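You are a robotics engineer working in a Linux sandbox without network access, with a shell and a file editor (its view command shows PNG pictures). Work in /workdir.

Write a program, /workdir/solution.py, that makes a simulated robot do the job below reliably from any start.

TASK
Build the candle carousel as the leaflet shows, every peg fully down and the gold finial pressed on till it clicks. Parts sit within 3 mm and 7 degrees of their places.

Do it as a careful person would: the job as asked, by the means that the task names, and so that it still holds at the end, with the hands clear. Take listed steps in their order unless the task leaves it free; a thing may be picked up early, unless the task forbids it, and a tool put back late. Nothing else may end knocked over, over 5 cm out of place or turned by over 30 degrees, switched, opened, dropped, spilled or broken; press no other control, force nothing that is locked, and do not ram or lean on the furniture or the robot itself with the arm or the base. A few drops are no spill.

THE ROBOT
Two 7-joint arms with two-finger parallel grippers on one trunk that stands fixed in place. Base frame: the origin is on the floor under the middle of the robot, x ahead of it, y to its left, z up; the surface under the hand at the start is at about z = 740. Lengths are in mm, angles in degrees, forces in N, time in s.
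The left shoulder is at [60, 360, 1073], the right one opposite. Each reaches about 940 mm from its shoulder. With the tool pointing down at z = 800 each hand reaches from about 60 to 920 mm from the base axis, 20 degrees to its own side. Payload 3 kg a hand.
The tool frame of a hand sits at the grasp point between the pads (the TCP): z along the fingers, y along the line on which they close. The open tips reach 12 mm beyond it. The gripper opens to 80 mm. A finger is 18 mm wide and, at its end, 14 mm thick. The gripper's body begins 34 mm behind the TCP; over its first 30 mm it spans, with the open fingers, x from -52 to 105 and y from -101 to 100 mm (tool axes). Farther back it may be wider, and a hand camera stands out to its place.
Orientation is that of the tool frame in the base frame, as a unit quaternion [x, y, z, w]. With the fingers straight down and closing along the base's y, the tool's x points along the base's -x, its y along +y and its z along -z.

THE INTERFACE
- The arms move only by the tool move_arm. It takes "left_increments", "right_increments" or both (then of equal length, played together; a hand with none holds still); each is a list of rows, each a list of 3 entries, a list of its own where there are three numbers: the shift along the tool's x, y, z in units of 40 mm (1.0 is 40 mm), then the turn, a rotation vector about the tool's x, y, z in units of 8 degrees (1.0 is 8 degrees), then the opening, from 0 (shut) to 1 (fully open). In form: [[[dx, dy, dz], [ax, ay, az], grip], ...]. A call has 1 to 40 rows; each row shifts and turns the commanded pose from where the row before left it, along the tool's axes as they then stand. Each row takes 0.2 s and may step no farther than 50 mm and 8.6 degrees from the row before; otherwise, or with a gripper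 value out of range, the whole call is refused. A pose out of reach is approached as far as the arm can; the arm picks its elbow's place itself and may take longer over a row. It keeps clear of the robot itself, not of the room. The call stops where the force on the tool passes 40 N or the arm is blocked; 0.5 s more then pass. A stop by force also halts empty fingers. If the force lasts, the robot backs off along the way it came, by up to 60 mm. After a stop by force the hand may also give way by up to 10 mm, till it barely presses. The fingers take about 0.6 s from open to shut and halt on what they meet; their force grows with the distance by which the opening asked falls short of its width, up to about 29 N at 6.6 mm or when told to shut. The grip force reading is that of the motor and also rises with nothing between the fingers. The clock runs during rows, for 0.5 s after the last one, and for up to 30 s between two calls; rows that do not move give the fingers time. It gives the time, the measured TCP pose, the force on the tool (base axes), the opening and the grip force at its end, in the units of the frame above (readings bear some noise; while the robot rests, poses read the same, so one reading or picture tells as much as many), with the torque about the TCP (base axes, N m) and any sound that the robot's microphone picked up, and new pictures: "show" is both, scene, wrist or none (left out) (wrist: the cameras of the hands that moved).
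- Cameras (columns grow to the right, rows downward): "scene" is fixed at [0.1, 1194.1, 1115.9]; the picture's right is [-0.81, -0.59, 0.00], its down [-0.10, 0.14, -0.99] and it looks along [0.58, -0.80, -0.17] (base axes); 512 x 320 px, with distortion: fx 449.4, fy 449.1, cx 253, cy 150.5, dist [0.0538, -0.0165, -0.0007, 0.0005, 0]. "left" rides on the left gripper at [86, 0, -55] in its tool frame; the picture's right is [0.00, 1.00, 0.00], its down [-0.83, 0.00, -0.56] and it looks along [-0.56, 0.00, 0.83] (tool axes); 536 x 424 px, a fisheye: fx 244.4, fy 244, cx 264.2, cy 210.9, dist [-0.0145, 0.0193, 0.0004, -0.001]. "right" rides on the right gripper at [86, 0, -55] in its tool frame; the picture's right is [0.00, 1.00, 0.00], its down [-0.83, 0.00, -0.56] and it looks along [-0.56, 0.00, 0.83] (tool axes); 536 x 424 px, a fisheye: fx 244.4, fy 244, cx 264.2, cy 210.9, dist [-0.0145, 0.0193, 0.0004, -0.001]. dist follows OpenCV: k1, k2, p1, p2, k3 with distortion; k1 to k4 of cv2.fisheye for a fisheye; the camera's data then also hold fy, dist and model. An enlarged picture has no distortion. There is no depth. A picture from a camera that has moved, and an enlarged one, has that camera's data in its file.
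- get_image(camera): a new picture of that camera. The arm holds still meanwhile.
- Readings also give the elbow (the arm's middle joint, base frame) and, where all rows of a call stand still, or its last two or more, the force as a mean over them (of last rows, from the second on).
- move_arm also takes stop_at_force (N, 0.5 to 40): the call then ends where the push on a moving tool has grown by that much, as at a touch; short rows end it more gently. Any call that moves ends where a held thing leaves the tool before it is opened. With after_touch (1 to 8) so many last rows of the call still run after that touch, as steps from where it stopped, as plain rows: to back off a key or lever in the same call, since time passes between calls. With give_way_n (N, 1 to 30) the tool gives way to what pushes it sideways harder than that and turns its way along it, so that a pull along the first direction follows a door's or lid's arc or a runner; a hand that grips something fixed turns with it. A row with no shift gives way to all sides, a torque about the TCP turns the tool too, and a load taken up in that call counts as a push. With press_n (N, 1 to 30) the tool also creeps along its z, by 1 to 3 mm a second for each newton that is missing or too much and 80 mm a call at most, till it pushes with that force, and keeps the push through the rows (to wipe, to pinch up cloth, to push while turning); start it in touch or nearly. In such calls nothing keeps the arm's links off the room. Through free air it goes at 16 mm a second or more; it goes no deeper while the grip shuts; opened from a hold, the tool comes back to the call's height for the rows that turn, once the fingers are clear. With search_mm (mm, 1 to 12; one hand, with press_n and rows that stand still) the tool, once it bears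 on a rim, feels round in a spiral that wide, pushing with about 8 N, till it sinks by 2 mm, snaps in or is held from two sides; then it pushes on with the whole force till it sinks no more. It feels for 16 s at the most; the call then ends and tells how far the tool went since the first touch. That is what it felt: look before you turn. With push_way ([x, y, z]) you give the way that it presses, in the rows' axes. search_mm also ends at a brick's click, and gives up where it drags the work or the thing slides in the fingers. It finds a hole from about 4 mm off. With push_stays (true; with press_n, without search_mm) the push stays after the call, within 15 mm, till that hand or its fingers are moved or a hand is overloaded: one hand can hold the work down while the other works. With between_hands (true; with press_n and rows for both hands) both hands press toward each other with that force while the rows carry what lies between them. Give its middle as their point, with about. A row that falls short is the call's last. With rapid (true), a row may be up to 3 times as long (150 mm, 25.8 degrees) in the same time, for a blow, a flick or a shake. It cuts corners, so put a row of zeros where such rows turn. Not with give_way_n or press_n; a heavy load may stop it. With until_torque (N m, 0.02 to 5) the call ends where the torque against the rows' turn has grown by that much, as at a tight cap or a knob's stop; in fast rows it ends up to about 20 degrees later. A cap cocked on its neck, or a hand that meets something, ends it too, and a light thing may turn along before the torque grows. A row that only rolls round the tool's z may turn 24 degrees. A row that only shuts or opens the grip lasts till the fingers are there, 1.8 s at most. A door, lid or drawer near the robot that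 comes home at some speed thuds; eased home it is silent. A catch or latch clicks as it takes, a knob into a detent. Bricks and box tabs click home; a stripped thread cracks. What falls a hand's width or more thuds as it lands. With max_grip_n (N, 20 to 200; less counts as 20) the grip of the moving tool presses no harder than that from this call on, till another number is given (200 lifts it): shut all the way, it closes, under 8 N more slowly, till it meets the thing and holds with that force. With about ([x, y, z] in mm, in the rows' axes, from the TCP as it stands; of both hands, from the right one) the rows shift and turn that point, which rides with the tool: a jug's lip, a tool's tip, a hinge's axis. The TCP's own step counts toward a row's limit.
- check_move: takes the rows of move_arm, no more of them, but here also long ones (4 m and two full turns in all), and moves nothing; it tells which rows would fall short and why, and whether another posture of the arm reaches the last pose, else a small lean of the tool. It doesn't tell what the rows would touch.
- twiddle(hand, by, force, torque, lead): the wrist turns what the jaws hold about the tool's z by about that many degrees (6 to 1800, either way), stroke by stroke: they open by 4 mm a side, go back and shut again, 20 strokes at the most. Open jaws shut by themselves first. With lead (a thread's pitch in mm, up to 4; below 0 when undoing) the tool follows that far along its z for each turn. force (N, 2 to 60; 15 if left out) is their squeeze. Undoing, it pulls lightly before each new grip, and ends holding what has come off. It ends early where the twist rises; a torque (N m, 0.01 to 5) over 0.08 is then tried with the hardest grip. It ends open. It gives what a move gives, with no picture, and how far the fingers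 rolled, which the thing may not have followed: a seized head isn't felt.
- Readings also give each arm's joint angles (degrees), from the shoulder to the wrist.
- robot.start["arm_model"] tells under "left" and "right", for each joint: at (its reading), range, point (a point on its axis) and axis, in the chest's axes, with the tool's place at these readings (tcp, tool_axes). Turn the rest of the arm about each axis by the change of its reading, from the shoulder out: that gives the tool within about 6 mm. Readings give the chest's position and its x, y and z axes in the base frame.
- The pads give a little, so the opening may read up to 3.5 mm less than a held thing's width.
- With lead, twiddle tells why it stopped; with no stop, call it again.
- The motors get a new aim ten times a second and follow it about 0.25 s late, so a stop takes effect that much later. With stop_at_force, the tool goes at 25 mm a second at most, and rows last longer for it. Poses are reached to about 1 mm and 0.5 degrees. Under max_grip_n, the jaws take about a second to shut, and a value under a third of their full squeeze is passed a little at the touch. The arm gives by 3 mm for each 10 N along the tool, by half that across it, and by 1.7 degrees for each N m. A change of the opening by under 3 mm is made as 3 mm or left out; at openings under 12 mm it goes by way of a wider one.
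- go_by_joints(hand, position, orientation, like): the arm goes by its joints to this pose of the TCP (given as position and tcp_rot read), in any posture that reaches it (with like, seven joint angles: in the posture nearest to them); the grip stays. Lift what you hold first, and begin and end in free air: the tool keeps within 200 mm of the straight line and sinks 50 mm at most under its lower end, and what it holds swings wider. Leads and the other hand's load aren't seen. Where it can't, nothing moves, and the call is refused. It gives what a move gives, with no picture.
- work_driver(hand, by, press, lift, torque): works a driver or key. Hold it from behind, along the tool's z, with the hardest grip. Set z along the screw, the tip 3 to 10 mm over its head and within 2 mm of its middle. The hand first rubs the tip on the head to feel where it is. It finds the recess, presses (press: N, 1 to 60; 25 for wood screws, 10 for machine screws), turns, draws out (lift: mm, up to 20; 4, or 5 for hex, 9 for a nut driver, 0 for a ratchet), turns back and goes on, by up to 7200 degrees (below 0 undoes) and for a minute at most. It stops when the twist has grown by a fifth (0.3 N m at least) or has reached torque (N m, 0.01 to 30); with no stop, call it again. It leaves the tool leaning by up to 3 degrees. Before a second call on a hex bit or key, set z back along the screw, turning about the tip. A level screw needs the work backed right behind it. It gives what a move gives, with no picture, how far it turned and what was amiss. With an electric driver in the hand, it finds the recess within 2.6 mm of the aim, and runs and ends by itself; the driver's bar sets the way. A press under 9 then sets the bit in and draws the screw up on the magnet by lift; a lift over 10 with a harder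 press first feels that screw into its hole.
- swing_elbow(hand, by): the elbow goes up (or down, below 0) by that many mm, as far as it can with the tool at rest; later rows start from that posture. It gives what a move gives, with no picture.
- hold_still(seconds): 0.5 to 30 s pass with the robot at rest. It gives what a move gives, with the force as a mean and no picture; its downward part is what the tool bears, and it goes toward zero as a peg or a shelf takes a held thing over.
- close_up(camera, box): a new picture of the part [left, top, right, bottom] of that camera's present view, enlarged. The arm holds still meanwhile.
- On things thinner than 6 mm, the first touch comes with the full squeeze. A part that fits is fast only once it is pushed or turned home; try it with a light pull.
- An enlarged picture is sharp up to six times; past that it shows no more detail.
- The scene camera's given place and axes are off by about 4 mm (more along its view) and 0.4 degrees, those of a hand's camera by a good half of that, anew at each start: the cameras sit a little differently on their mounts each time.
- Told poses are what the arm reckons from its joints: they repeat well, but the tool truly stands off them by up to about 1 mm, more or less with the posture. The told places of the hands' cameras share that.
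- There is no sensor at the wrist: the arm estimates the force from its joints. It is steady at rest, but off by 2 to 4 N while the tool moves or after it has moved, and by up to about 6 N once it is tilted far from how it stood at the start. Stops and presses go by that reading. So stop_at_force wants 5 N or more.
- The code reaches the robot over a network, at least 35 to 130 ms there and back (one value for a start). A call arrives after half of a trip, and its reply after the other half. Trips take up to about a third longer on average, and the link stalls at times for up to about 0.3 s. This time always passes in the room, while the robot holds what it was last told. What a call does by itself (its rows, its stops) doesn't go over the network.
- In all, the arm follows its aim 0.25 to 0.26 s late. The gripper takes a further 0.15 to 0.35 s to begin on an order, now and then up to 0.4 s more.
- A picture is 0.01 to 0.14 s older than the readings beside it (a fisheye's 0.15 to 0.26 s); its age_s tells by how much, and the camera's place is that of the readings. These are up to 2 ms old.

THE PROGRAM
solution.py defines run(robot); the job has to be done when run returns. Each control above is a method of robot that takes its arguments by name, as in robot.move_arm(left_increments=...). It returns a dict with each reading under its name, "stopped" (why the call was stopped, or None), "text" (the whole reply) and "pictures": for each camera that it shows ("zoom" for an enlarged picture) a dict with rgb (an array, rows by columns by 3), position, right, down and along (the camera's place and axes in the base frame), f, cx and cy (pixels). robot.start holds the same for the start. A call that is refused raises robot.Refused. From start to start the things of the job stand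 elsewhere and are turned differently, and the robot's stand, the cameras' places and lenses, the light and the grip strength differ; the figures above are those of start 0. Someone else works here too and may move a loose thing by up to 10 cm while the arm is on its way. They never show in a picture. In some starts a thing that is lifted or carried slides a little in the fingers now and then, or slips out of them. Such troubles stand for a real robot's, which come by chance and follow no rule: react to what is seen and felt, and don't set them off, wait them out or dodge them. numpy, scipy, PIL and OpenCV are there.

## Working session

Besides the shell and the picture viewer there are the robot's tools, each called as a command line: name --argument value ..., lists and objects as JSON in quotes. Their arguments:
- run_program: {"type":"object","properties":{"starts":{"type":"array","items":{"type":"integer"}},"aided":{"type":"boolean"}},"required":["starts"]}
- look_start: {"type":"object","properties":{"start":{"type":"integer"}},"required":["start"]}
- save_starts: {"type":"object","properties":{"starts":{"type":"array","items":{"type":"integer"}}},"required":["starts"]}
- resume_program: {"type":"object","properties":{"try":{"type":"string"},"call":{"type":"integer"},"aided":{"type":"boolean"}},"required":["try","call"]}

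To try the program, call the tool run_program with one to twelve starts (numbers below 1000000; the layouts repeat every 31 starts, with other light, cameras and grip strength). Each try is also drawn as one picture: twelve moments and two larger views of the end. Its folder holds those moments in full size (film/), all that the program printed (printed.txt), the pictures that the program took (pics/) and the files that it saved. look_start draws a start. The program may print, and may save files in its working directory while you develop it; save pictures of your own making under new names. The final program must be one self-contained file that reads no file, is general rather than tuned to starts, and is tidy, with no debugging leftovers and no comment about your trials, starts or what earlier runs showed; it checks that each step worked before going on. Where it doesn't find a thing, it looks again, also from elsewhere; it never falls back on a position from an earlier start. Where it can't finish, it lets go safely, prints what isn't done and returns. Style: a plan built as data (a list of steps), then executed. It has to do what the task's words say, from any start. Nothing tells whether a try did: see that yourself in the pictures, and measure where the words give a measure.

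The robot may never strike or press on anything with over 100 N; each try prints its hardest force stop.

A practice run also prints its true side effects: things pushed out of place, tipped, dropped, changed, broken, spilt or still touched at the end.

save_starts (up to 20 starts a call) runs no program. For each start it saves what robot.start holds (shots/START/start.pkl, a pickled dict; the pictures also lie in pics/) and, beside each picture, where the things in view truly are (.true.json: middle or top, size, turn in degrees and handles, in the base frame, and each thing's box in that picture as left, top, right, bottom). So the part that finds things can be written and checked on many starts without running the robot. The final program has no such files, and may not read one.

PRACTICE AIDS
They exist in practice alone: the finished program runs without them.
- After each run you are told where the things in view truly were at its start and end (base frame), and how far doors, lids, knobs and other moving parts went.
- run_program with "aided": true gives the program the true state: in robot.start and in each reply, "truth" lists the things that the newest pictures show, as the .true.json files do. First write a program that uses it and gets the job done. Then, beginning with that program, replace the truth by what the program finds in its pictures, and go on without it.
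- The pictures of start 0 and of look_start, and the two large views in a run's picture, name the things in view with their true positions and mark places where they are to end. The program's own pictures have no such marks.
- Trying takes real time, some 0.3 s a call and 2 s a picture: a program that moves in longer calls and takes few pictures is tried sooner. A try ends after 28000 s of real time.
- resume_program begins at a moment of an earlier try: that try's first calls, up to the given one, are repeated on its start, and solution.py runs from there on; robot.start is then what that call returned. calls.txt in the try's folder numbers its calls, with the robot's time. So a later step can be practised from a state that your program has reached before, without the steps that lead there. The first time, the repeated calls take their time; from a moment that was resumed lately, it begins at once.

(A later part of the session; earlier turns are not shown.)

```bash
cd /workdir && cat src/j_plan.py
```

```text
# ---------------------------------------------------------------- the leaflet

@dataclass(eq=False)
class Step:
    """One line of the leaflet: the parts of a kind go into their seats in a base."""
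    kind: Kind
    base: Kind
    seats: np.ndarray    # the parts' poses in the base's axes
    depth: float         # how far a part goes in
    knob: tuple          # the point of a part on which to press it home
    gap: float = 20      # the height over the hole from which the camera sees both
    sag: float = 0       # by how many degrees its own weight tips it in its seat
    clicks: bool = False

    @cached_property
    def tip(self):
        """The point of a part that goes in first."""
        return self.kind.points[:, 2].min() * UP

    @cached_property
    def mouth(self):
        """Where that point enters, in the axes of the seat."""
        return self.tip + self.depth * UP


def in_ring(radius, count, start, z):
    return round_about(count, start) @ shift(radius, 0, z)


STEPS = [Step(TURNTABLE, PLINTH, in_ring(0, 1, 0, 8), 12, (0, 0, 140), gap=45),
         Step(SNOWMAN, TURNTABLE, in_ring(30, 3, 60, 15), 10, (0, 0, 60)),
         Step(PILLAR, PLINTH, in_ring(68, 3, 0, 8), 12, (0, 0, 104)),
         Step(CANDLE, PLINTH, in_ring(74, 3, 60, 20), 13, (0, 0, 58)),
         Step(CANOPY, PLINTH, in_ring(0, 1, 0, 100), 48, (32, 0, 8), gap=30),
         Step(HUB, PLINTH, in_ring(0, 1, 30, 130), 18, (0, 0, 33), gap=45),
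         Step(FINIAL, HUB, in_ring(0, 1, 0, 24), 9, (0, 0, 42), clicks=True),
         Step(VANE, HUB, in_ring(19, 6, 0, 24), 12, (3, 0, 10), sag=2)]


def step_of(thing):
    return next(step for step in STEPS if step.kind is thing.kind)


def seats_of(scene, step):
    """The seats of a step in the base frame, upright."""
    base = scene.all(step.base)[0]
    return pose(at=(base.T @ step.seats)[:, :3, 3]) @ turn('z', heading(base.T) + heading(step.seats))


def free_seats(scene, step):
    built = scene.all(step.kind, state='built')
    return np.array([T for T in seats_of(scene, step) if all(norm((T - t.T)[:3, 3]) > 9 for t in built)])


# ---------------------------------------------------------------- choosing a grasp

APPROACH = 22    # how far the fingers come in along their own line


class Room:
    """The space that the things leave for a hand that comes from above; a lenient room asks for less margin."""

    def __init__(self, things, lenient=False):
        self.lenient, self.maps = lenient, np.repeat([relief(things)], 6, 0)
        for growth in (1, 2, 3, 4, 5):
            self.maps[growth] = cv2.dilate(self.maps[growth - 1], disc(growth))

    @staticmethod
    def levels(points, level):
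        """The map for each point of a hand: the wider apart the points, the more the things are grown."""
        return np.maximum(level, 3 * (points[:, 2] < -33) + 2 * (points[:, 2] < -110))

    def rise(self, poses, points, level=5):
        """How far the poses must rise for the points to pass over everything."""
        P = carry(poses, points)
        return (self.maps[(self.levels(points, level), *cells(P))] - P[..., 2]).max()

    def crowding(self, poses, points):
        """A cost for how near the hand's points come to things; infinite where they would touch."""
        P, body = carry(poses.astype(np.float32), points.astype(np.float32)), points[:, 2] < -33
        (i, j), cost = cells(P), np.zeros(len(poses))
        for level, price in ((3, 0.3), (2, 1.0), (1, 3.0), (0, np.inf)) if self.lenient else ((3, 0.3), (2, 1.0), (1, np.inf)):
            margin = np.where(body, 1 + 3 * level, 0.8 * level - 0.1 - 3 * (level == 0))
            cost[(self.maps[self.levels(points, level + 2 * body), i, j] + margin > P[..., 2]).any(1)] = price
        return cost

    def cost(self, arm, poses, grips, cost, around=None):
        """Adds to a cost that of each pose (one row for each grip); the hand is to come in from a way back, around."""
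        tilt = angle(poses[..., :3, 2], -UP)
        cost = np.where(tilt < 91 + 5 * self.lenient, cost + 0.6 * (tilt / 45) ** 2, np.inf)
        todo = np.isfinite(cost)
        cost[todo] += self.arm_cost(arm, poses[todo])
        for width, opening in np.unique(grips[['width', 'opening']]).tolist():
            closed, opened = hand_points(width), hand_points(opening)
            checks = [(self, 0, opened[opened[:, 2] > 5]), (self, 0, closed[closed[:, 2] > -33]), (self, 0, opened)]
            for room, back, points in checks + [(around, APPROACH, opened)] * bool(around):
                todo = np.isfinite(cost) & ((grips['width'] == width) & (grips['opening'] == opening))[:, None]
                batches = np.array_split(poses[todo] @ shift(z=-back), 1 + todo.sum() // 200)
                cost[todo] += np.concatenate([room.crowding(batch, points) for batch in batches]) * 0.7
        return cost

    def arm_cost(self, arm, poses):
        """A cost for the arm's strain and for earlier failures at the poses; infinite where it would touch things."""
        cost = np.maximum(arm.strain(poses, self.lenient), arm.strain(raised(poses, 50), self.lenient)) + arm.misgivings(poses)
        wrist, forearm = arm.wrist(poses)
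        rim = np.vstack([prism(ring(65, 12), -45, -45)[:12], prism(ring(30, 6), -75, -75)[:6]])
        for centre in (wrist[:, None], (wrist + 120 * forearm)[:, None]):
            cost[(self.maps[-1 - self.lenient][cells(centre + rim)] > (centre + rim)[..., 2] + 5 * self.lenient).any(1)] = np.inf
        return cost


@dataclass(eq=False)
class Grasp:
    thing: Thing
    arm: Arm
    grip: np.void
    tool: np.ndarray
    seat: np.ndarray    # the seat that it is meant for


def blindness(step, grip):
    """A cost for how badly the camera sees the base and the mouth of the hole past the part and the fingers."""
    mouth, camera = step.tip - step.gap * UP, grip['held'] @ MOUNT
    solids = np.concatenate([step.kind.shape.solids, place_planes(grip['held'], hand_shape(int(grip['width'])).solids)])
    base = carry(inv(step.seats[0]), step.base.points[::50]) - (step.depth + step.gap) * UP
    if hidden(base, camera[:3, 3], solids).mean() > 0.8:
        return np.inf
    sight = camera[:3, 3] - mouth
    slope = angle(sight, UP)
    unseen = hidden(mouth[None], camera[:3, 3], solids)[0] or angle(-sight, camera[:3, 2]) > 45
    return 4 * unseen + ((slope - np.clip(slope, 30, 75)) / 15) ** 2


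TURNINGS = product(spin(np.array([(x, y, 0) for x in range(-90, 91, 15) for y in range(-45, 46, 15)])), round_about(24), DOWN)
SLIDES = [(0, -30), (-30, 0), (-25, -25), (0, -60), (-60, 0), (-45, -45), (-60, 30), (0, -90), (-90, 0), (-85, -40), (-115, 0)]
HANDING, DETOUR, NEVER = 6, 9, 30    # the costs of handing a vane over, of any other change of grip, and of no way


class Planner:
    """Weighs the ways to take the parts of a step and to set them in."""

    def __init__(self, scene, arms, step, lenient=False):
        self.scene, self.arms, self.step, self.room, self.lenient = scene, arms, step, Room(scene.but()), lenient
        self.grips, self.seats, self.turns = grips_of(step.kind), free_seats(scene, step), likenesses(step.kind)

    def least(self, room, arm, poses, grips, name, cost, around=None):
        """For each grip and pose of the part, the least cost of the hand there, and the part's likeness for it."""
        tools = product(poses, self.turns)[None] @ grips[name][:, None]
        cost = room.cost(arm, tools, grips, cost[:, None], around).reshape(len(grips), len(poses), -1)
        return cost.min(2), poses @ self.turns[cost.argmin(2)]

    def settings(self, room, arm, grips):
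        """For each grip and free seat, the least cost of setting the part in, and the part's pose then."""
        own = np.array([blindness(self.step, grip) if grip['firm'] else np.inf for grip in grips])
        cost, poses = self.least(room, arm, self.seats, grips, 'held', own)
        return np.where(cost < 11 + 6 * room.lenient, cost, np.inf), poses

    @cached_property
    def direct(self):
        """For each arm, grip and free seat, the cost of setting the part in at once."""
        _, first, index = unique_holds(self.grips)
        return np.array([self.settings(self.room, arm, self.grips[first])[0][index] for arm in self.arms])

    @cached_property
    def handed(self):
        """The same, if a part that is held loosely may be passed to the other hand first."""
        cost = self.direct.copy()
        for givers, takers in passes(self.step.kind):
            cost[:, givers] = HANDING + self.direct[::-1, takers].min(1, keepdims=True, initial=np.inf)
        return cost

    @cached_property
    def onward(self):
        """The same, if the grip may be changed in any way."""
        return np.minimum(self.handed, DETOUR + np.minimum(self.direct.min((0, 1)), 10))

    def takings(self, thing, others, grips, last=None):
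        """For each arm and grip, the least cost of taking the thing, and the tool's pose then."""
        room, around = Room(others, self.lenient), Room(others + [thing], self.lenient)
        T = levelled(thing.kind, thing.T)[None]
        own = np.where(thing.racked & ~(are_square(grips) & grips['firm']), np.inf, grips['cost'])
        cost, poses = zip(*[self.least(room, arm, T, grips, 'tool', own, around) for arm in self.arms])
        cost, tools = np.array(cost)[..., 0], np.array(poses)[:, :, 0] @ grips['tool']
        if last:
            cost += np.minimum(apart(last.tool, tools)[1] / 40, 1.5)
            cost[int(last.arm is self.arms[0])] += 1.5
        return cost, tools

    def priorities(self, things, costs):
        """What it costs to go on with each thing and seat, with a view to the things and seats that are then left."""
        built = carry(self.seats, self.step.kind.points[::40])[..., :2]
        hindrance = np.array([1 - cKDTree(t.points[:, :2]).query(built)[0].min(1) / 120 for t in things]).clip(0)
        total = costs ** 2 + 3 * costs + 30 * (hindrance.sum(0) - hindrance - hindrance.sum(1, keepdims=True) / 2)
        for t, s in np.ndindex(costs.shape):
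            rest = np.delete(np.delete(costs, t, 0), s, 1) ** 2
            total[t, s] += rest[linear_sum_assignment(rest)].sum()
        return total

    def choose(self, things, last=None, aside=False):
        """The best grasp to go on with, or to lay a thing aside with; it keeps near the last one, if given."""
        endwise = aside * (self.step.kind.fold == 0) * (angle(self.grips['held'][:, None, :3, 2], -UP) < 40)
        for grips, onward in ((self.grips, self.onward + DETOUR * endwise),
                              (grips_of(self.step.kind, True), self.onward.max((0, 1)))):
            if not len(grips):
                break
            taking, tools = map(np.array, zip(*[self.takings(t, self.scene.but(t), grips, last) for t in things]))
            total = taking[..., None] + onward + (2 * (apart(self.seats, last.seat)[0] > 9) if last else 0)
            best = total.min((1, 2))
            order = self.priorities(things, np.minimum(best, NEVER + self.onward.min((0, 1))))
            order[[last is not None and t is last.thing for t in things]] -= 40
            if np.isfinite(best).any():
                t, s = np.unravel_index(np.where(np.isfinite(best), order, np.inf).argmin(), best.shape)
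                a, g = np.unravel_index(total[t, ..., s].argmin(), taking[t].shape)
                return Grasp(things[t], self.arms[a], grips[g], tools[t, a, g], self.seats[s])
        return None

    def tray_move(self, tray, things):
        """A short slide of a tray, clear of everything else, after which things on it can be taken; or None."""
        load = self.scene.carried_by(tray)
        rest, things = self.scene.but(*load), [t for t in things if t in load]
        rim, heights = tray.points[(np.abs(tray.kind.points[:, :2]) > (149, 129)).any(1)][::7], Room(rest).maps[3]
        overhang, ways = beyond(tray, np.vstack([t.points for t in load])), [(10.0 * len(things), None)]
        for move in shift(*np.transpose(SLIDES)):
            swept = np.vstack([rim, overhang]) + np.linspace(0, 1, 8)[1:, None, None] * move[:3, 3]
            clear = (heights[cells(beyond(tray, swept))] == TABLE).all() and self.scene.table[cells(carry(move, overhang))].all()
            if clear and norm(move[:3, 3]) / 25 + 2 * len(things) < min(way[0] for way in ways):
                moved = {t: replace(t, T=move @ t.T) for t in load}
                costs = [self.takings(moved[t], rest + [moved[o] for o in load if o is not t], self.grips)[0] for t in things]
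                ways.append((sum(min(cost.min() + 1, 10) for cost in costs) + norm(move[:3, 3]) / 25, move))
        return min(ways, key=lambda way: way[0])[1]

    def raking(self, arm, thing):
        """The pose in which shut fingers bear on a thing that is too far off, and the slide that draws it in; or None."""
        others, points, heights = Room(self.scene.but(thing)), thing.points[::5], relief([thing])
        slides, sole = np.mgrid[-50:1:5, -40:41:10, 0:1].reshape(3, -1).T, points * (1, 1, 0) + points[:, 2].min() * UP
        free = [v for v in slides if others.rise(pose(at=np.linspace(0.2, 1, 5)[:, None] * v), sole, 0) < 3 or not v.any()]
        slide = pose(at=min(free, key=lambda v: norm(thing.middle + v - arm.shoulder) + 0.5 * norm(v)))
        tops = points[np.abs(points[:, 2] - [heights[cells(points)], cv2.erode(heights, disc(4))[cells(points)]]).max(0) < 3]
        tops, turns = tops[::1 + len(tops) // 90], product(turn('z', np.arange(-60, 61, 15)), tipped(-15, -30, -45), FLIPS, DOWN)
        tools = pose(at=tops[:, None]) @ turns @ shift(9 * np.sign(turns[:, 2, 0]), 0, -12)
        shut, cost = np.zeros(len(tops), GRIP), norm((tops - thing.middle)[:, None, :2], axis=2) / 10
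        cost = others.cost(arm, slide @ tools, shut, Room(self.scene.but(), True).cost(arm, raised(tools, 5), shut, cost))
        if thing.kind is TURNTABLE:    # it tips over on its peg, and the axle needs room for that
            swung = Room([replace(thing, T=pose(at=thing.T[:3, 3] - 15 * UP) @ turn('y', -lean)) for lean in (0, 4, 8, 12)])
            cost += np.minimum(swung.cost(arm, tools, shut, 0), 9)
        elif not slide[:3, 3].any():
            return None
        return (tools.reshape(-1, 4, 4)[cost.argmin()], slide) if np.isfinite(cost).any() else None

    def seat_for(self, arm, wanted):
        """The pose in which to set in the part that is held, in the wanted seat if that can be done."""
        (cost,), (poses,) = self.settings(Room(self.scene.but(), True), arm, arm.hold[None])
        return poses[np.argmin(cost + 4 * (apart(poses, wanted)[0] > 9))] if np.isfinite(cost.min()) else None

    def handover(self, giver):
        """The giver's pose and the other hand's grip for passing a part on, if that brings it nearer to its seat."""
        a = int(giver is self.arms[0])
        onward = (self.handed if giver.hold['firm'] or self.step.kind is VANE else self.onward)[a].min(1)
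        cost = np.where(are_square(self.grips), onward + self.grips['cost'], np.inf)
        plinth = self.scene.all(PLINTH)[0].T[:3, 3]
        meetings = shift(plinth[0], plinth[1] - np.copysign(170, plinth[1] - giver.load.T[1, 3]), 1030) @ TURNINGS
        best = np.inf, None
        for g in np.argsort(cost)[:np.isfinite(cost).sum()]:
            if cost[g] + 1 > best[0]:
                break
            taken = self.grips[[g] * len(self.turns)]
            taken['tool'] = taken['held'] = self.turns @ taken['tool']
            room = elbow_room(giver.hold, taken['held'], self.grips[g]['opening'])
            for k in np.flatnonzero(room > 0.7):
                tools = meetings @ inv(giver.hold['held']) @ taken['held'][k]
                facing = unit(tools[:, :3, 2] - meetings[:, :3, 2])[:, 1] * giver.sign
                total = np.where((facing > 0.6) & (tools[:, 2, 2] < 0.1), cost[g] + 4 * (1 - facing) + 6 * (1 - room[k]), np.inf)
                for arm, poses in ((giver, meetings), (self.arms[a], tools)):
                    total += np.maximum(arm.strain(poses), arm.strain(poses @ shift(z=-100)))
                    total += (1 + poses[:, 2, 2]) ** 2 + arm.misgivings(poses)
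                if total.min() < best[0]:
                    best = total.min(), (meetings[total.argmin()], taken[k])
        return best[1]

    def spots(self, arm, count=3):
        """Flat places within easy reach, well away from anything tall."""
        heights, radius = self.room.maps[1], self.step.kind.radius
        level = (cv2.morphologyEx(heights, cv2.MORPH_GRADIENT, np.ones((3, 3))) < 1) & (heights < TABLE + 10)
        level &= cv2.distanceTransform(np.uint8(relief(self.scene.all(*TRAYS, PLINTH)) == TABLE), cv2.DIST_L2, 5) < 110
        level[:int(self.scene.front()) - CORNER[0]] = False
        flat = cv2.distanceTransform(np.uint8(level) & cv2.erode(self.scene.table, disc(30)), cv2.DIST_L2, 5)
        tall = (heights > TABLE + 35) | (relief(self.scene.all(PLINTH)) > TABLE)
        free = cv2.distanceTransform(np.uint8(~tall), cv2.DIST_L2, 5)
        places = np.mgrid[0:CELLS[0]:10, 0:CELLS[1]:10].reshape(2, -1).T + CORNER
        at = cells(places)
        merit = (np.minimum(flat[at], radius + 30) + 0.3 * np.minimum(free[at], 150)
                 - 0.2 * np.maximum(norm(places - arm.shoulder[:2], axis=1) - 600, 0) - 1000 * (flat[at] < 0.8 * radius))
        spots = []
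        while len(spots) < count and merit.max() > -500:
            spots.append([*places[merit.argmax()], heights[at][merit.argmax()]])
            merit[norm(places - spots[-1][:2], axis=1) < 90] = -1000
        return np.reshape(spots, (-1, 3))

    def laying(self, arm, final=False, anyhow=False):
        """The pose in which to lay down the part that is held; if final, the next grip must be fit for setting it in."""
        kind = self.step.kind
        rests = kind.rests[-1:] if kind.fold == 0 else kind.rests
        if anyhow:
            rests = (DOWN @ inv(pose(arm.hold['held'][:3, :3])))[None]
        middles, lows = carry(rests, kind.shape.middle), carry(rests, kind.points)[..., 2].min(1)
        poses = product(pose(at=self.spots(arm)), round_about(8), shift(-middles[:, 0], -middles[:, 1], -lows) @ rests)
        drops = np.array([1, 5, 10])
        (now,), (turned,) = self.least(self.room, arm, product(shift(z=drops), poses), arm.hold[None], 'held', np.zeros(1))
        now = now.reshape(len(drops), -1) + drops[:, None] / 4
        can = np.flatnonzero(np.isfinite(now.min(0)))
        if not len(can):
            return None
        later = np.full(len(can), float(NEVER))
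        for hand, onward in zip(self.arms, (self.direct if final else self.onward).min(2)):
            useful = onward < DETOUR + self.direct.min()
            if useful.any():
                cost = self.grips['cost'][useful] + onward[useful]
                later = np.minimum(later, self.least(self.room, hand, poses[can], self.grips[useful], 'tool', cost)[0].min(0))
        k = np.argmin(later + now.min(0)[can])
        if final and later[k] > DETOUR + self.direct.min():
            return None
        return turned.reshape(len(drops), -1, 4, 4)[now[:, can[k]].argmin(), can[k]]
```

```bash
cd /workdir && cat src/g_kinds.py src/i_grips.py; cat dev/drop.py dev/resume.py dev/build.sh
```

```text
# ---------------------------------------------------------------- the kinds of things

FREE, FLAT = (6, 6, 6, 20, 20, 20), (6, 6, 0.001, 0.001, 0.001, 10)    # how far a fit may shift and turn a thing


@dataclass(eq=False)
class Kind:
    """What all things of one sort share."""
    name: str
    shape: Shape
    count: int
    fold: int            # it looks the same after 1 / fold of a turn; 0 for a round thing
    key: tuple           # a point in it and that point's ink, to tell where to search
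    rests: np.ndarray    # the ways it comes to rest
    pitch: float = 3.0   # the search's step
    slack: tuple = FREE
    yaws: float = 360    # the range of headings that is searched
    least: float = 0.27  # how well pictures must bear out a find

    @cached_property
    def points(self):
        return np.vstack([self.shape.skin[:, :3], self.shape.edges[:, :3]])

    @cached_property
    def radius(self):
        return norm(self.points - self.shape.middle, axis=1).max()

    @cached_property
    def resting(self):
        """Its poses on a surface at height 0, with the key point over the origin."""
        poses = []
        for rest in self.rests:
            points, key = carry(rest, self.points), carry(rest, self.key[:3])
            span = self.yaws if abs(rest[2, 2]) < 0.999 or self.fold == 1 else 360 / self.fold if self.fold else 1
            step = np.degrees(1.7 * self.pitch / norm((points - key)[:, :2], axis=1).max())
            yaws = turn('z', np.arange(-span / 2, span / 2, step))
            poses.append(yaws @ shift(-key[0], -key[1], -points[:, 2].min()) @ rest)
        return np.concatenate(poses)


def tipped(*degrees, axis='y'):
    return turn(axis, np.array(degrees, float))


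LEAFLET = Kind('leaflet', leaflet_shape(), 1, 1, (30, 0, 55, WHITE), tipped(0), 12, FLAT, 50)
LEFT_TRAY = Kind('left tray', left_tray_shape(), 1, 1, (-30, 20, 8, WOOD), tipped(0), 12, FLAT)
RIGHT_TRAY = Kind('right tray', right_tray_shape(), 1, 1, (0, -20, 8, WOOD), tipped(0), 12, FLAT)
PLINTH = Kind('plinth', plinth_shape(), 1, 3, (60, 35, 20, WOOD), tipped(0), 6, FLAT)
TURNTABLE = Kind('turntable', turntable_shape(), 1, 3, (0, 0, 25, GREEN), tipped(0, 18, 110), 6)
SNOWMAN = Kind('snowman', snowman_shape(), 3, 0, (0, 0, 22, WHITE), tipped(0, 68, 94))
PILLAR = Kind('pillar', pillar_shape(), 3, 0, (0, 0, 52, RED), tipped(0, 90))
CANDLE = Kind('candle', candle_shape(), 3, 0, (0, 0, 35, WHITE), tipped(0, 90))
CANOPY = Kind('canopy', canopy_shape(), 1, 3, (0, 0, 8, WOOD), tipped(0), 5)
HUB = Kind('hub', hub_shape(), 1, 6, (0, 0, 12, RED), tipped(0, 14, 90, 162), 4)
FINIAL = Kind('finial', finial_shape(), 1, 0, (0, 0, 24, GOLD), tipped(0, 84))
VANE = Kind('vane', vane_shape(), 6, 1, (50, 0, 5, WOOD),
            tipped(8, -5, 3, 0, -7, -6) @ tipped(-31, -81, 158, 131, 90, -125, axis='x'), 4.5, least=0.38)
OVER = spin((180, 0, 0), (0, 0, 4.85))    # after this turn only its tenon tells a vane from what it was
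TRAYS = LEFT_TRAY, RIGHT_TRAY
FITTINGS = LEAFLET, *TRAYS, PLINTH
PARTS = TURNTABLE, HUB, PILLAR, CANOPY, FINIAL, SNOWMAN, CANDLE, VANE
LEFT_PARTS = TURNTABLE, PILLAR, CANOPY, SNOWMAN    # those that come on the left tray

# Where the trays hold parts, and how well a picture must bear out that one is there.
HOLDERS = {TURNTABLE: (LEFT_TRAY, product(shift(85, 66, 9), round_about(12)[:4]), 0.4),
           PILLAR: (LEFT_TRAY, shift([-115, -60, -5], 90, 9), 0.15),
           CANOPY: (LEFT_TRAY, shift([5], -52, 16), 0.4),
           CANDLE: (RIGHT_TRAY, shift([-115, -65, -15], -60, 8.5), 0.2),
           VANE: (RIGHT_TRAY, shift(np.arange(-125, 126, 50), 110, 23.6) @ turn('z', -90) @ turn('y', 3), 0.38)}


# ---------------------------------------------------------------- ways to hold the parts

# The tool's pose in the part's axes as the fingers begin to close, and once the part has come to rest in them.
GRIP = np.dtype([('tool', float, (4, 4)), ('held', float, (4, 4)), ('width', int), ('opening', int), ('cost', float),
                 ('firm', bool)])
FLIPS = round_about(2)
ANY, STEEP = np.arange(-90, 91, 15), np.arange(-45, 46, 15)


def across_axis(height, width, fold=0, cost=0.0, pitches=ANY, backs=(0, 3, 6), frame=SAME):
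    """Grips across a turned part's axis; pitched ones are also drawn back from it, for a part that lies."""
    frames = turn('z', np.arange(0, 360 / fold if fold else 1, 15)) @ shift(z=height) @ frame
    return [(tool, tool, width, width + 10, cost + (back / 7) ** 2, True)
            for pitch in pitches for back in (backs if abs(pitch) >= 30 else backs[:1])
            for tool in frames @ shift(back * np.sign(pitch)) @ turn('y', pitch) @ DOWN @ shift(z=-2)]


def across_bar(frames, width, cost=0.0, rolls=(0,), backs=(0, 3, 6), pitches=STEEP, skews=(0,), firm=True):
    """Grips that close along a frame's y and come from its z; rolled or skewed ones turn the bar square as they close."""
    grips = []
    for pitch, back, roll, skew in combinations(pitches, backs, rolls, skews):
        tails = shift(z=back) @ turn('y', pitch) @ DOWN @ shift(z=-2) @ FLIPS
        opening = width + (10 if firm else 7) + (7 if width < 3 else 0) + min(abs(roll), 20) // 4 + abs(skew) // 3
        price = cost + (back / 7) ** 2 + min(abs(roll) / 13, 1.8) ** 2 + (skew / 18) ** 2
        grips += [(tool, held, width, opening, price, firm)
                  for tool, held in zip(product(frames, turn('x', roll), turn('z', skew), tails), product(frames, tails))]
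    return grips


def by_bar(places, pitches, cost, rolls, backs):
    """Grips from above on a vane's bar; they keep off the root of the blade, on which it would pivot."""
    return [grip for x, pitch in combinations(places, pitches)
            for grip in across_bar(shift(min(x, 23 + pitch / 6), 0, 5), 9, cost + (x - 13) / 12, rolls, backs, (pitch,))]


def by_tenon():
    """Grips on the two ends of a vane's tenon, with the inner finger just clear of the bar."""
    grips = []
    for pitch in ANY:
        c, s = np.cos(np.radians(pitch)), abs(np.sin(np.radians(pitch)))
        tcp = shift(np.sign(pitch) * max(0, 12 * s - 9 * c - 2.5), 0, 1.5 + 12 * c + 9 * s)
        tools = turn('x', 180) @ turn('z', 90) @ tcp @ turn('y', pitch) @ DOWN @ FLIPS
        grips += [(tool, tool, 10, 20, 1.5, False) for tool in tools]
    return grips


def pinches(heights, width, cost=0.0, backs=(3, 6)):
    """Rough grips on a round part that lies: shallow, skewed or off the middle of the pads."""
    return across_bar(shift(z=heights) @ turn('y', 90), width, cost, backs=backs, skews=(0, -15, 15, -30, 30), firm=False)


def families(kind):
    """The grips on a kind of part that are tried first."""
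    if kind is VANE:
        blade = shift(86, 0, 4.7) @ tipped(-60, 120, axis='x') @ shift(z=9)
        end = shift(93, 0, 4.7) @ turn('x', -60) @ turn('y', 90)
        sides = shift(20, 0, 5) @ tipped(90, -90, 180, axis='x')
        return (by_bar((13, 18, 23), STEEP, 0, (0, -8, 8, -16, 16, -22, 22), (0, 3, 6))
                + by_bar((18, 23), (-37, -22, -8, 8, 22, 37), 0.2, (0,), (0, 3, 5))
                + across_bar(sides, 10, 0.5, (0, -8, 8, -16, 16), (3, 6), (-30, -15, 0, 15, 30))
                + across_bar(blade, 2, 0, (0, -10, 10, -20, 20, -28, 28), (0, 3), (-30, 0, 30, 45), firm=False)
                + across_bar(end, 2, backs=(0,), pitches=(-30, 0, 30), firm=False) + by_tenon())
    deep = (0, 3, 6, 8.5)
    return {PLINTH: across_bar(turn('z', 60) @ shift(74, 0, 35) @ round_about(24)[:12], 21, backs=(0,)),
            RIGHT_TRAY: across_bar(shift([-30, -65, -100], -60, 20), 26, backs=(0, 3)),
            TURNTABLE: across_axis(122, 6, 3, 0.3, STEEP, (0,)) + across_axis(70, 12, 3, 0, ANY, (0,)),
            SNOWMAN: across_axis(42, 19) + across_axis(22, 23, cost=0.5),
            PILLAR: across_axis(85, 17) + across_axis(52, 17, cost=0.2),
            CANDLE: sum((across_axis(z, 13, cost=cost, backs=deep) for z, cost in ((43, 0), (50, 0.4), (30, 0.3))), []),
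            CANOPY: across_bar(shift(44, 0, 6), 25, backs=(0, 3, 5.5, 8)),
            HUB: across_axis(15, 56, 6, backs=(0,)) + across_axis(9, 56, 6, 1, STEEP, (0,), DOWN),
            FINIAL: across_axis(25, 21)}[kind]


def rough_families(kind):
    """The grips that only serve to get a part out of an awkward place."""
    if kind is VANE:
        bar = product(shift([1, 9, 17, 25, 33], 0, 5), tipped(0, 90, -90, 180, axis='x'))
        options = {'backs': (5, 8.5), 'pitches': (-40, -20, 0, 20, 40), 'firm': False}
        return (across_bar(bar, 10, 0, (0, -15, 15, -30, 30, 45), skews=(0, -20, 20), **options)
                + across_bar(shift(z=-1) @ tipped(90, -90, axis='x'), 22, 0, (0, -15, 15), **options))
    ends = across_bar(shift(z=30) @ turn('x', 90), 60, 2, backs=(3, 6), firm=False)
    return {SNOWMAN: pinches([15, 21], 23) + pinches([38, 44], 19, 0.3) + pinches([61], 12, 0.6) + pinches([0], 6, 1, (0, 2)) + ends,
            FINIAL: pinches([20, 25, 30], 21) + pinches([2], 16, 1),
            HUB: across_axis(15, 56, 6, 0, (30, 37, 45), (3, 6, 9)),
            PILLAR: pinches([18, 52, 86], 17), CANDLE: pinches([10, 28, 44], 13, backs=(6, 8.5))}.get(kind, [])


@cache
def grips_of(kind, rough=False):
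    """The grips on a kind of part in which only the pads touch it."""
    grips = np.array(rough_families(kind) if rough else families(kind), GRIP)
    held, first, index = unique_holds(grips)
    clear = []
    for T, width in zip(held, grips['width'][first].tolist()):
        gaps = depths(np.concatenate([hand_shape(width).solids, CAMERA.solids]), carry(inv(T), kind.points[::3])).min(1)
        clear.append(gaps[:4].min() > -0.7 and gaps[4:].min() > 4)
    return grips[np.array(clear, bool)[index]]


def unique_holds(grips):
    """The different ways in which the grips end up, the first grip of each, and which one each grip has."""
    held, first, index = np.unique(grips['held'].round(3) + 0.0, axis=0, return_index=True, return_inverse=True)
    return held, first, index.ravel()


def are_square(grips):
    """Which of the grips leave the part as it is when the fingers close."""
    return np.isclose(grips['tool'], grips['held']).all((1, 2))


def elbow_room(hold, tools, opening):
    """How far a second hand at some poses on a part keeps from the one that holds it: 1 is ample, under 0.7 too little."""
    first, second = np.vstack([hand_points(int(hold[name])) for name in ('width', 'opening')]), hand_points(int(opening))
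    between, room = inv(hold['held']) @ tools, np.ones(len(tools))
    for fingers, gap in ((True, 6), (False, 18)):
        tree = cKDTree(first[(first[:, 2] > -33) == fingers])
        for back in (0, 20, 45):
            todo = room > 0.7
            distance = tree.query(carry(between[todo] @ shift(z=-back), second), distance_upper_bound=gap + 12)[0]
            room[todo] = np.minimum(room[todo], (distance / (gap + 12 * (second[:, 2] < -33))).min(1))
    return room


@cache
def passes(kind):
    """Pairs of grips that are too loose for setting a part in, and grips from above that the other hand can then take."""
    grips = grips_of(kind)
    _, first, index = unique_holds(grips)
    takers = np.flatnonzero(are_square(grips) & grips['firm'] & (grips['held'][:, 2, 2] < -0.75))
    return [(index == k, takers[elbow_room(hold, grips['held'][takers], grips['opening'][takers].max()) == 1])
            for k, hold in enumerate(grips[first]) if not hold['firm']]


def likenesses(kind):
    """The turns after which a part looks the same."""
    return round_about(kind.fold or 24)


def levelled(kind, T):
    """The same pose; a round part's is turned about its axis so that its y is level."""
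    return T if kind.fold else T @ turn('z', np.degrees(np.arctan2(T[2, 1], T[2, 0])))
# dev: lets the held part fall once, at the look pose over its seat, shifted by DROP (radial, tangential, up)
DROP = (0, 0, 0)
LONGEST_RUN, RECOVER = 420, False
real_sight, dropped = Workshop.sight, []
def sight(self, arm, step, own, views, touching=False):
    if not dropped:
        dropped.append(1)
        seat = self.scene.all(step.base)[0].T @ own
        arm.go(*[pose(at=seat[:3, :3] @ DROP) @ arm.aim] * 3)
        arm.fingers(arm.width() + 8); arm.go(*[arm.aim] * 5)
        try: arm.fingers(0)
        except Trouble:
            if RECOVER: raise
            self.sheets(self.scene.all(step.kind, state='lost')[0].middle, 250, 2)
            for t in getattr(arm.robot, 'truth', []) and arm.robot.truth: 
                if step.kind.name in str(t): log(f'TRUTH {t}')
            raise RuntimeError('stop')
    return real_sight(self, arm, step, own, views, touching)
Workshop.sight = sight
import sys,pickle,zlib,base64,subprocess,os,numpy as np
# usage: resume.py run_dir call [extra]  -> solution.py with the checkpoint embedded
run=f'/workdir/runs/{sys.argv[1]}'
d=pickle.load(open(f'{run}/cp{sys.argv[2]}.pkl','rb'))
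st=pickle.load(open(f'{run}/start.pkl' if os.path.exists(f'{run}/start.pkl') else f'/workdir/shots/{sys.argv[1].split("start")[1]}/start.pkl','rb'))
st={k:st[k] for k in ('arm_model','chest position','chest axes','pictures')}
st['pictures']={k:dict(v,rgb=np.repeat(np.repeat(v['rgb'][::4,::4],4,0),4,1)) for k,v in st['pictures'].items()}
s=open('/workdir/dev/dbg.py').read().replace('#RESUME#','RESUME = '+repr(base64.b64encode(zlib.compress(pickle.dumps((int(sys.argv[2]),d,st))))))
open('/tmp/dbg_r.py','w').write(s); subprocess.run(['/workdir/dev/build.sh','/tmp/dbg_r.py']+sys.argv[3:])
#!/bin/bash
# usage: build.sh [extra files]  -> solution.py ; FINAL=1 strips the #DEV lines
cd /workdir
if [ -n "$FINAL" ]; then cat src/[a-y]_*.py | grep -v '#DEV$' > solution.py; else cat src/[a-y]_*.py "$@" > solution.py; fi
python3 -c "import ast;ast.parse(open('solution.py').read())" && wc -l solution.py
```

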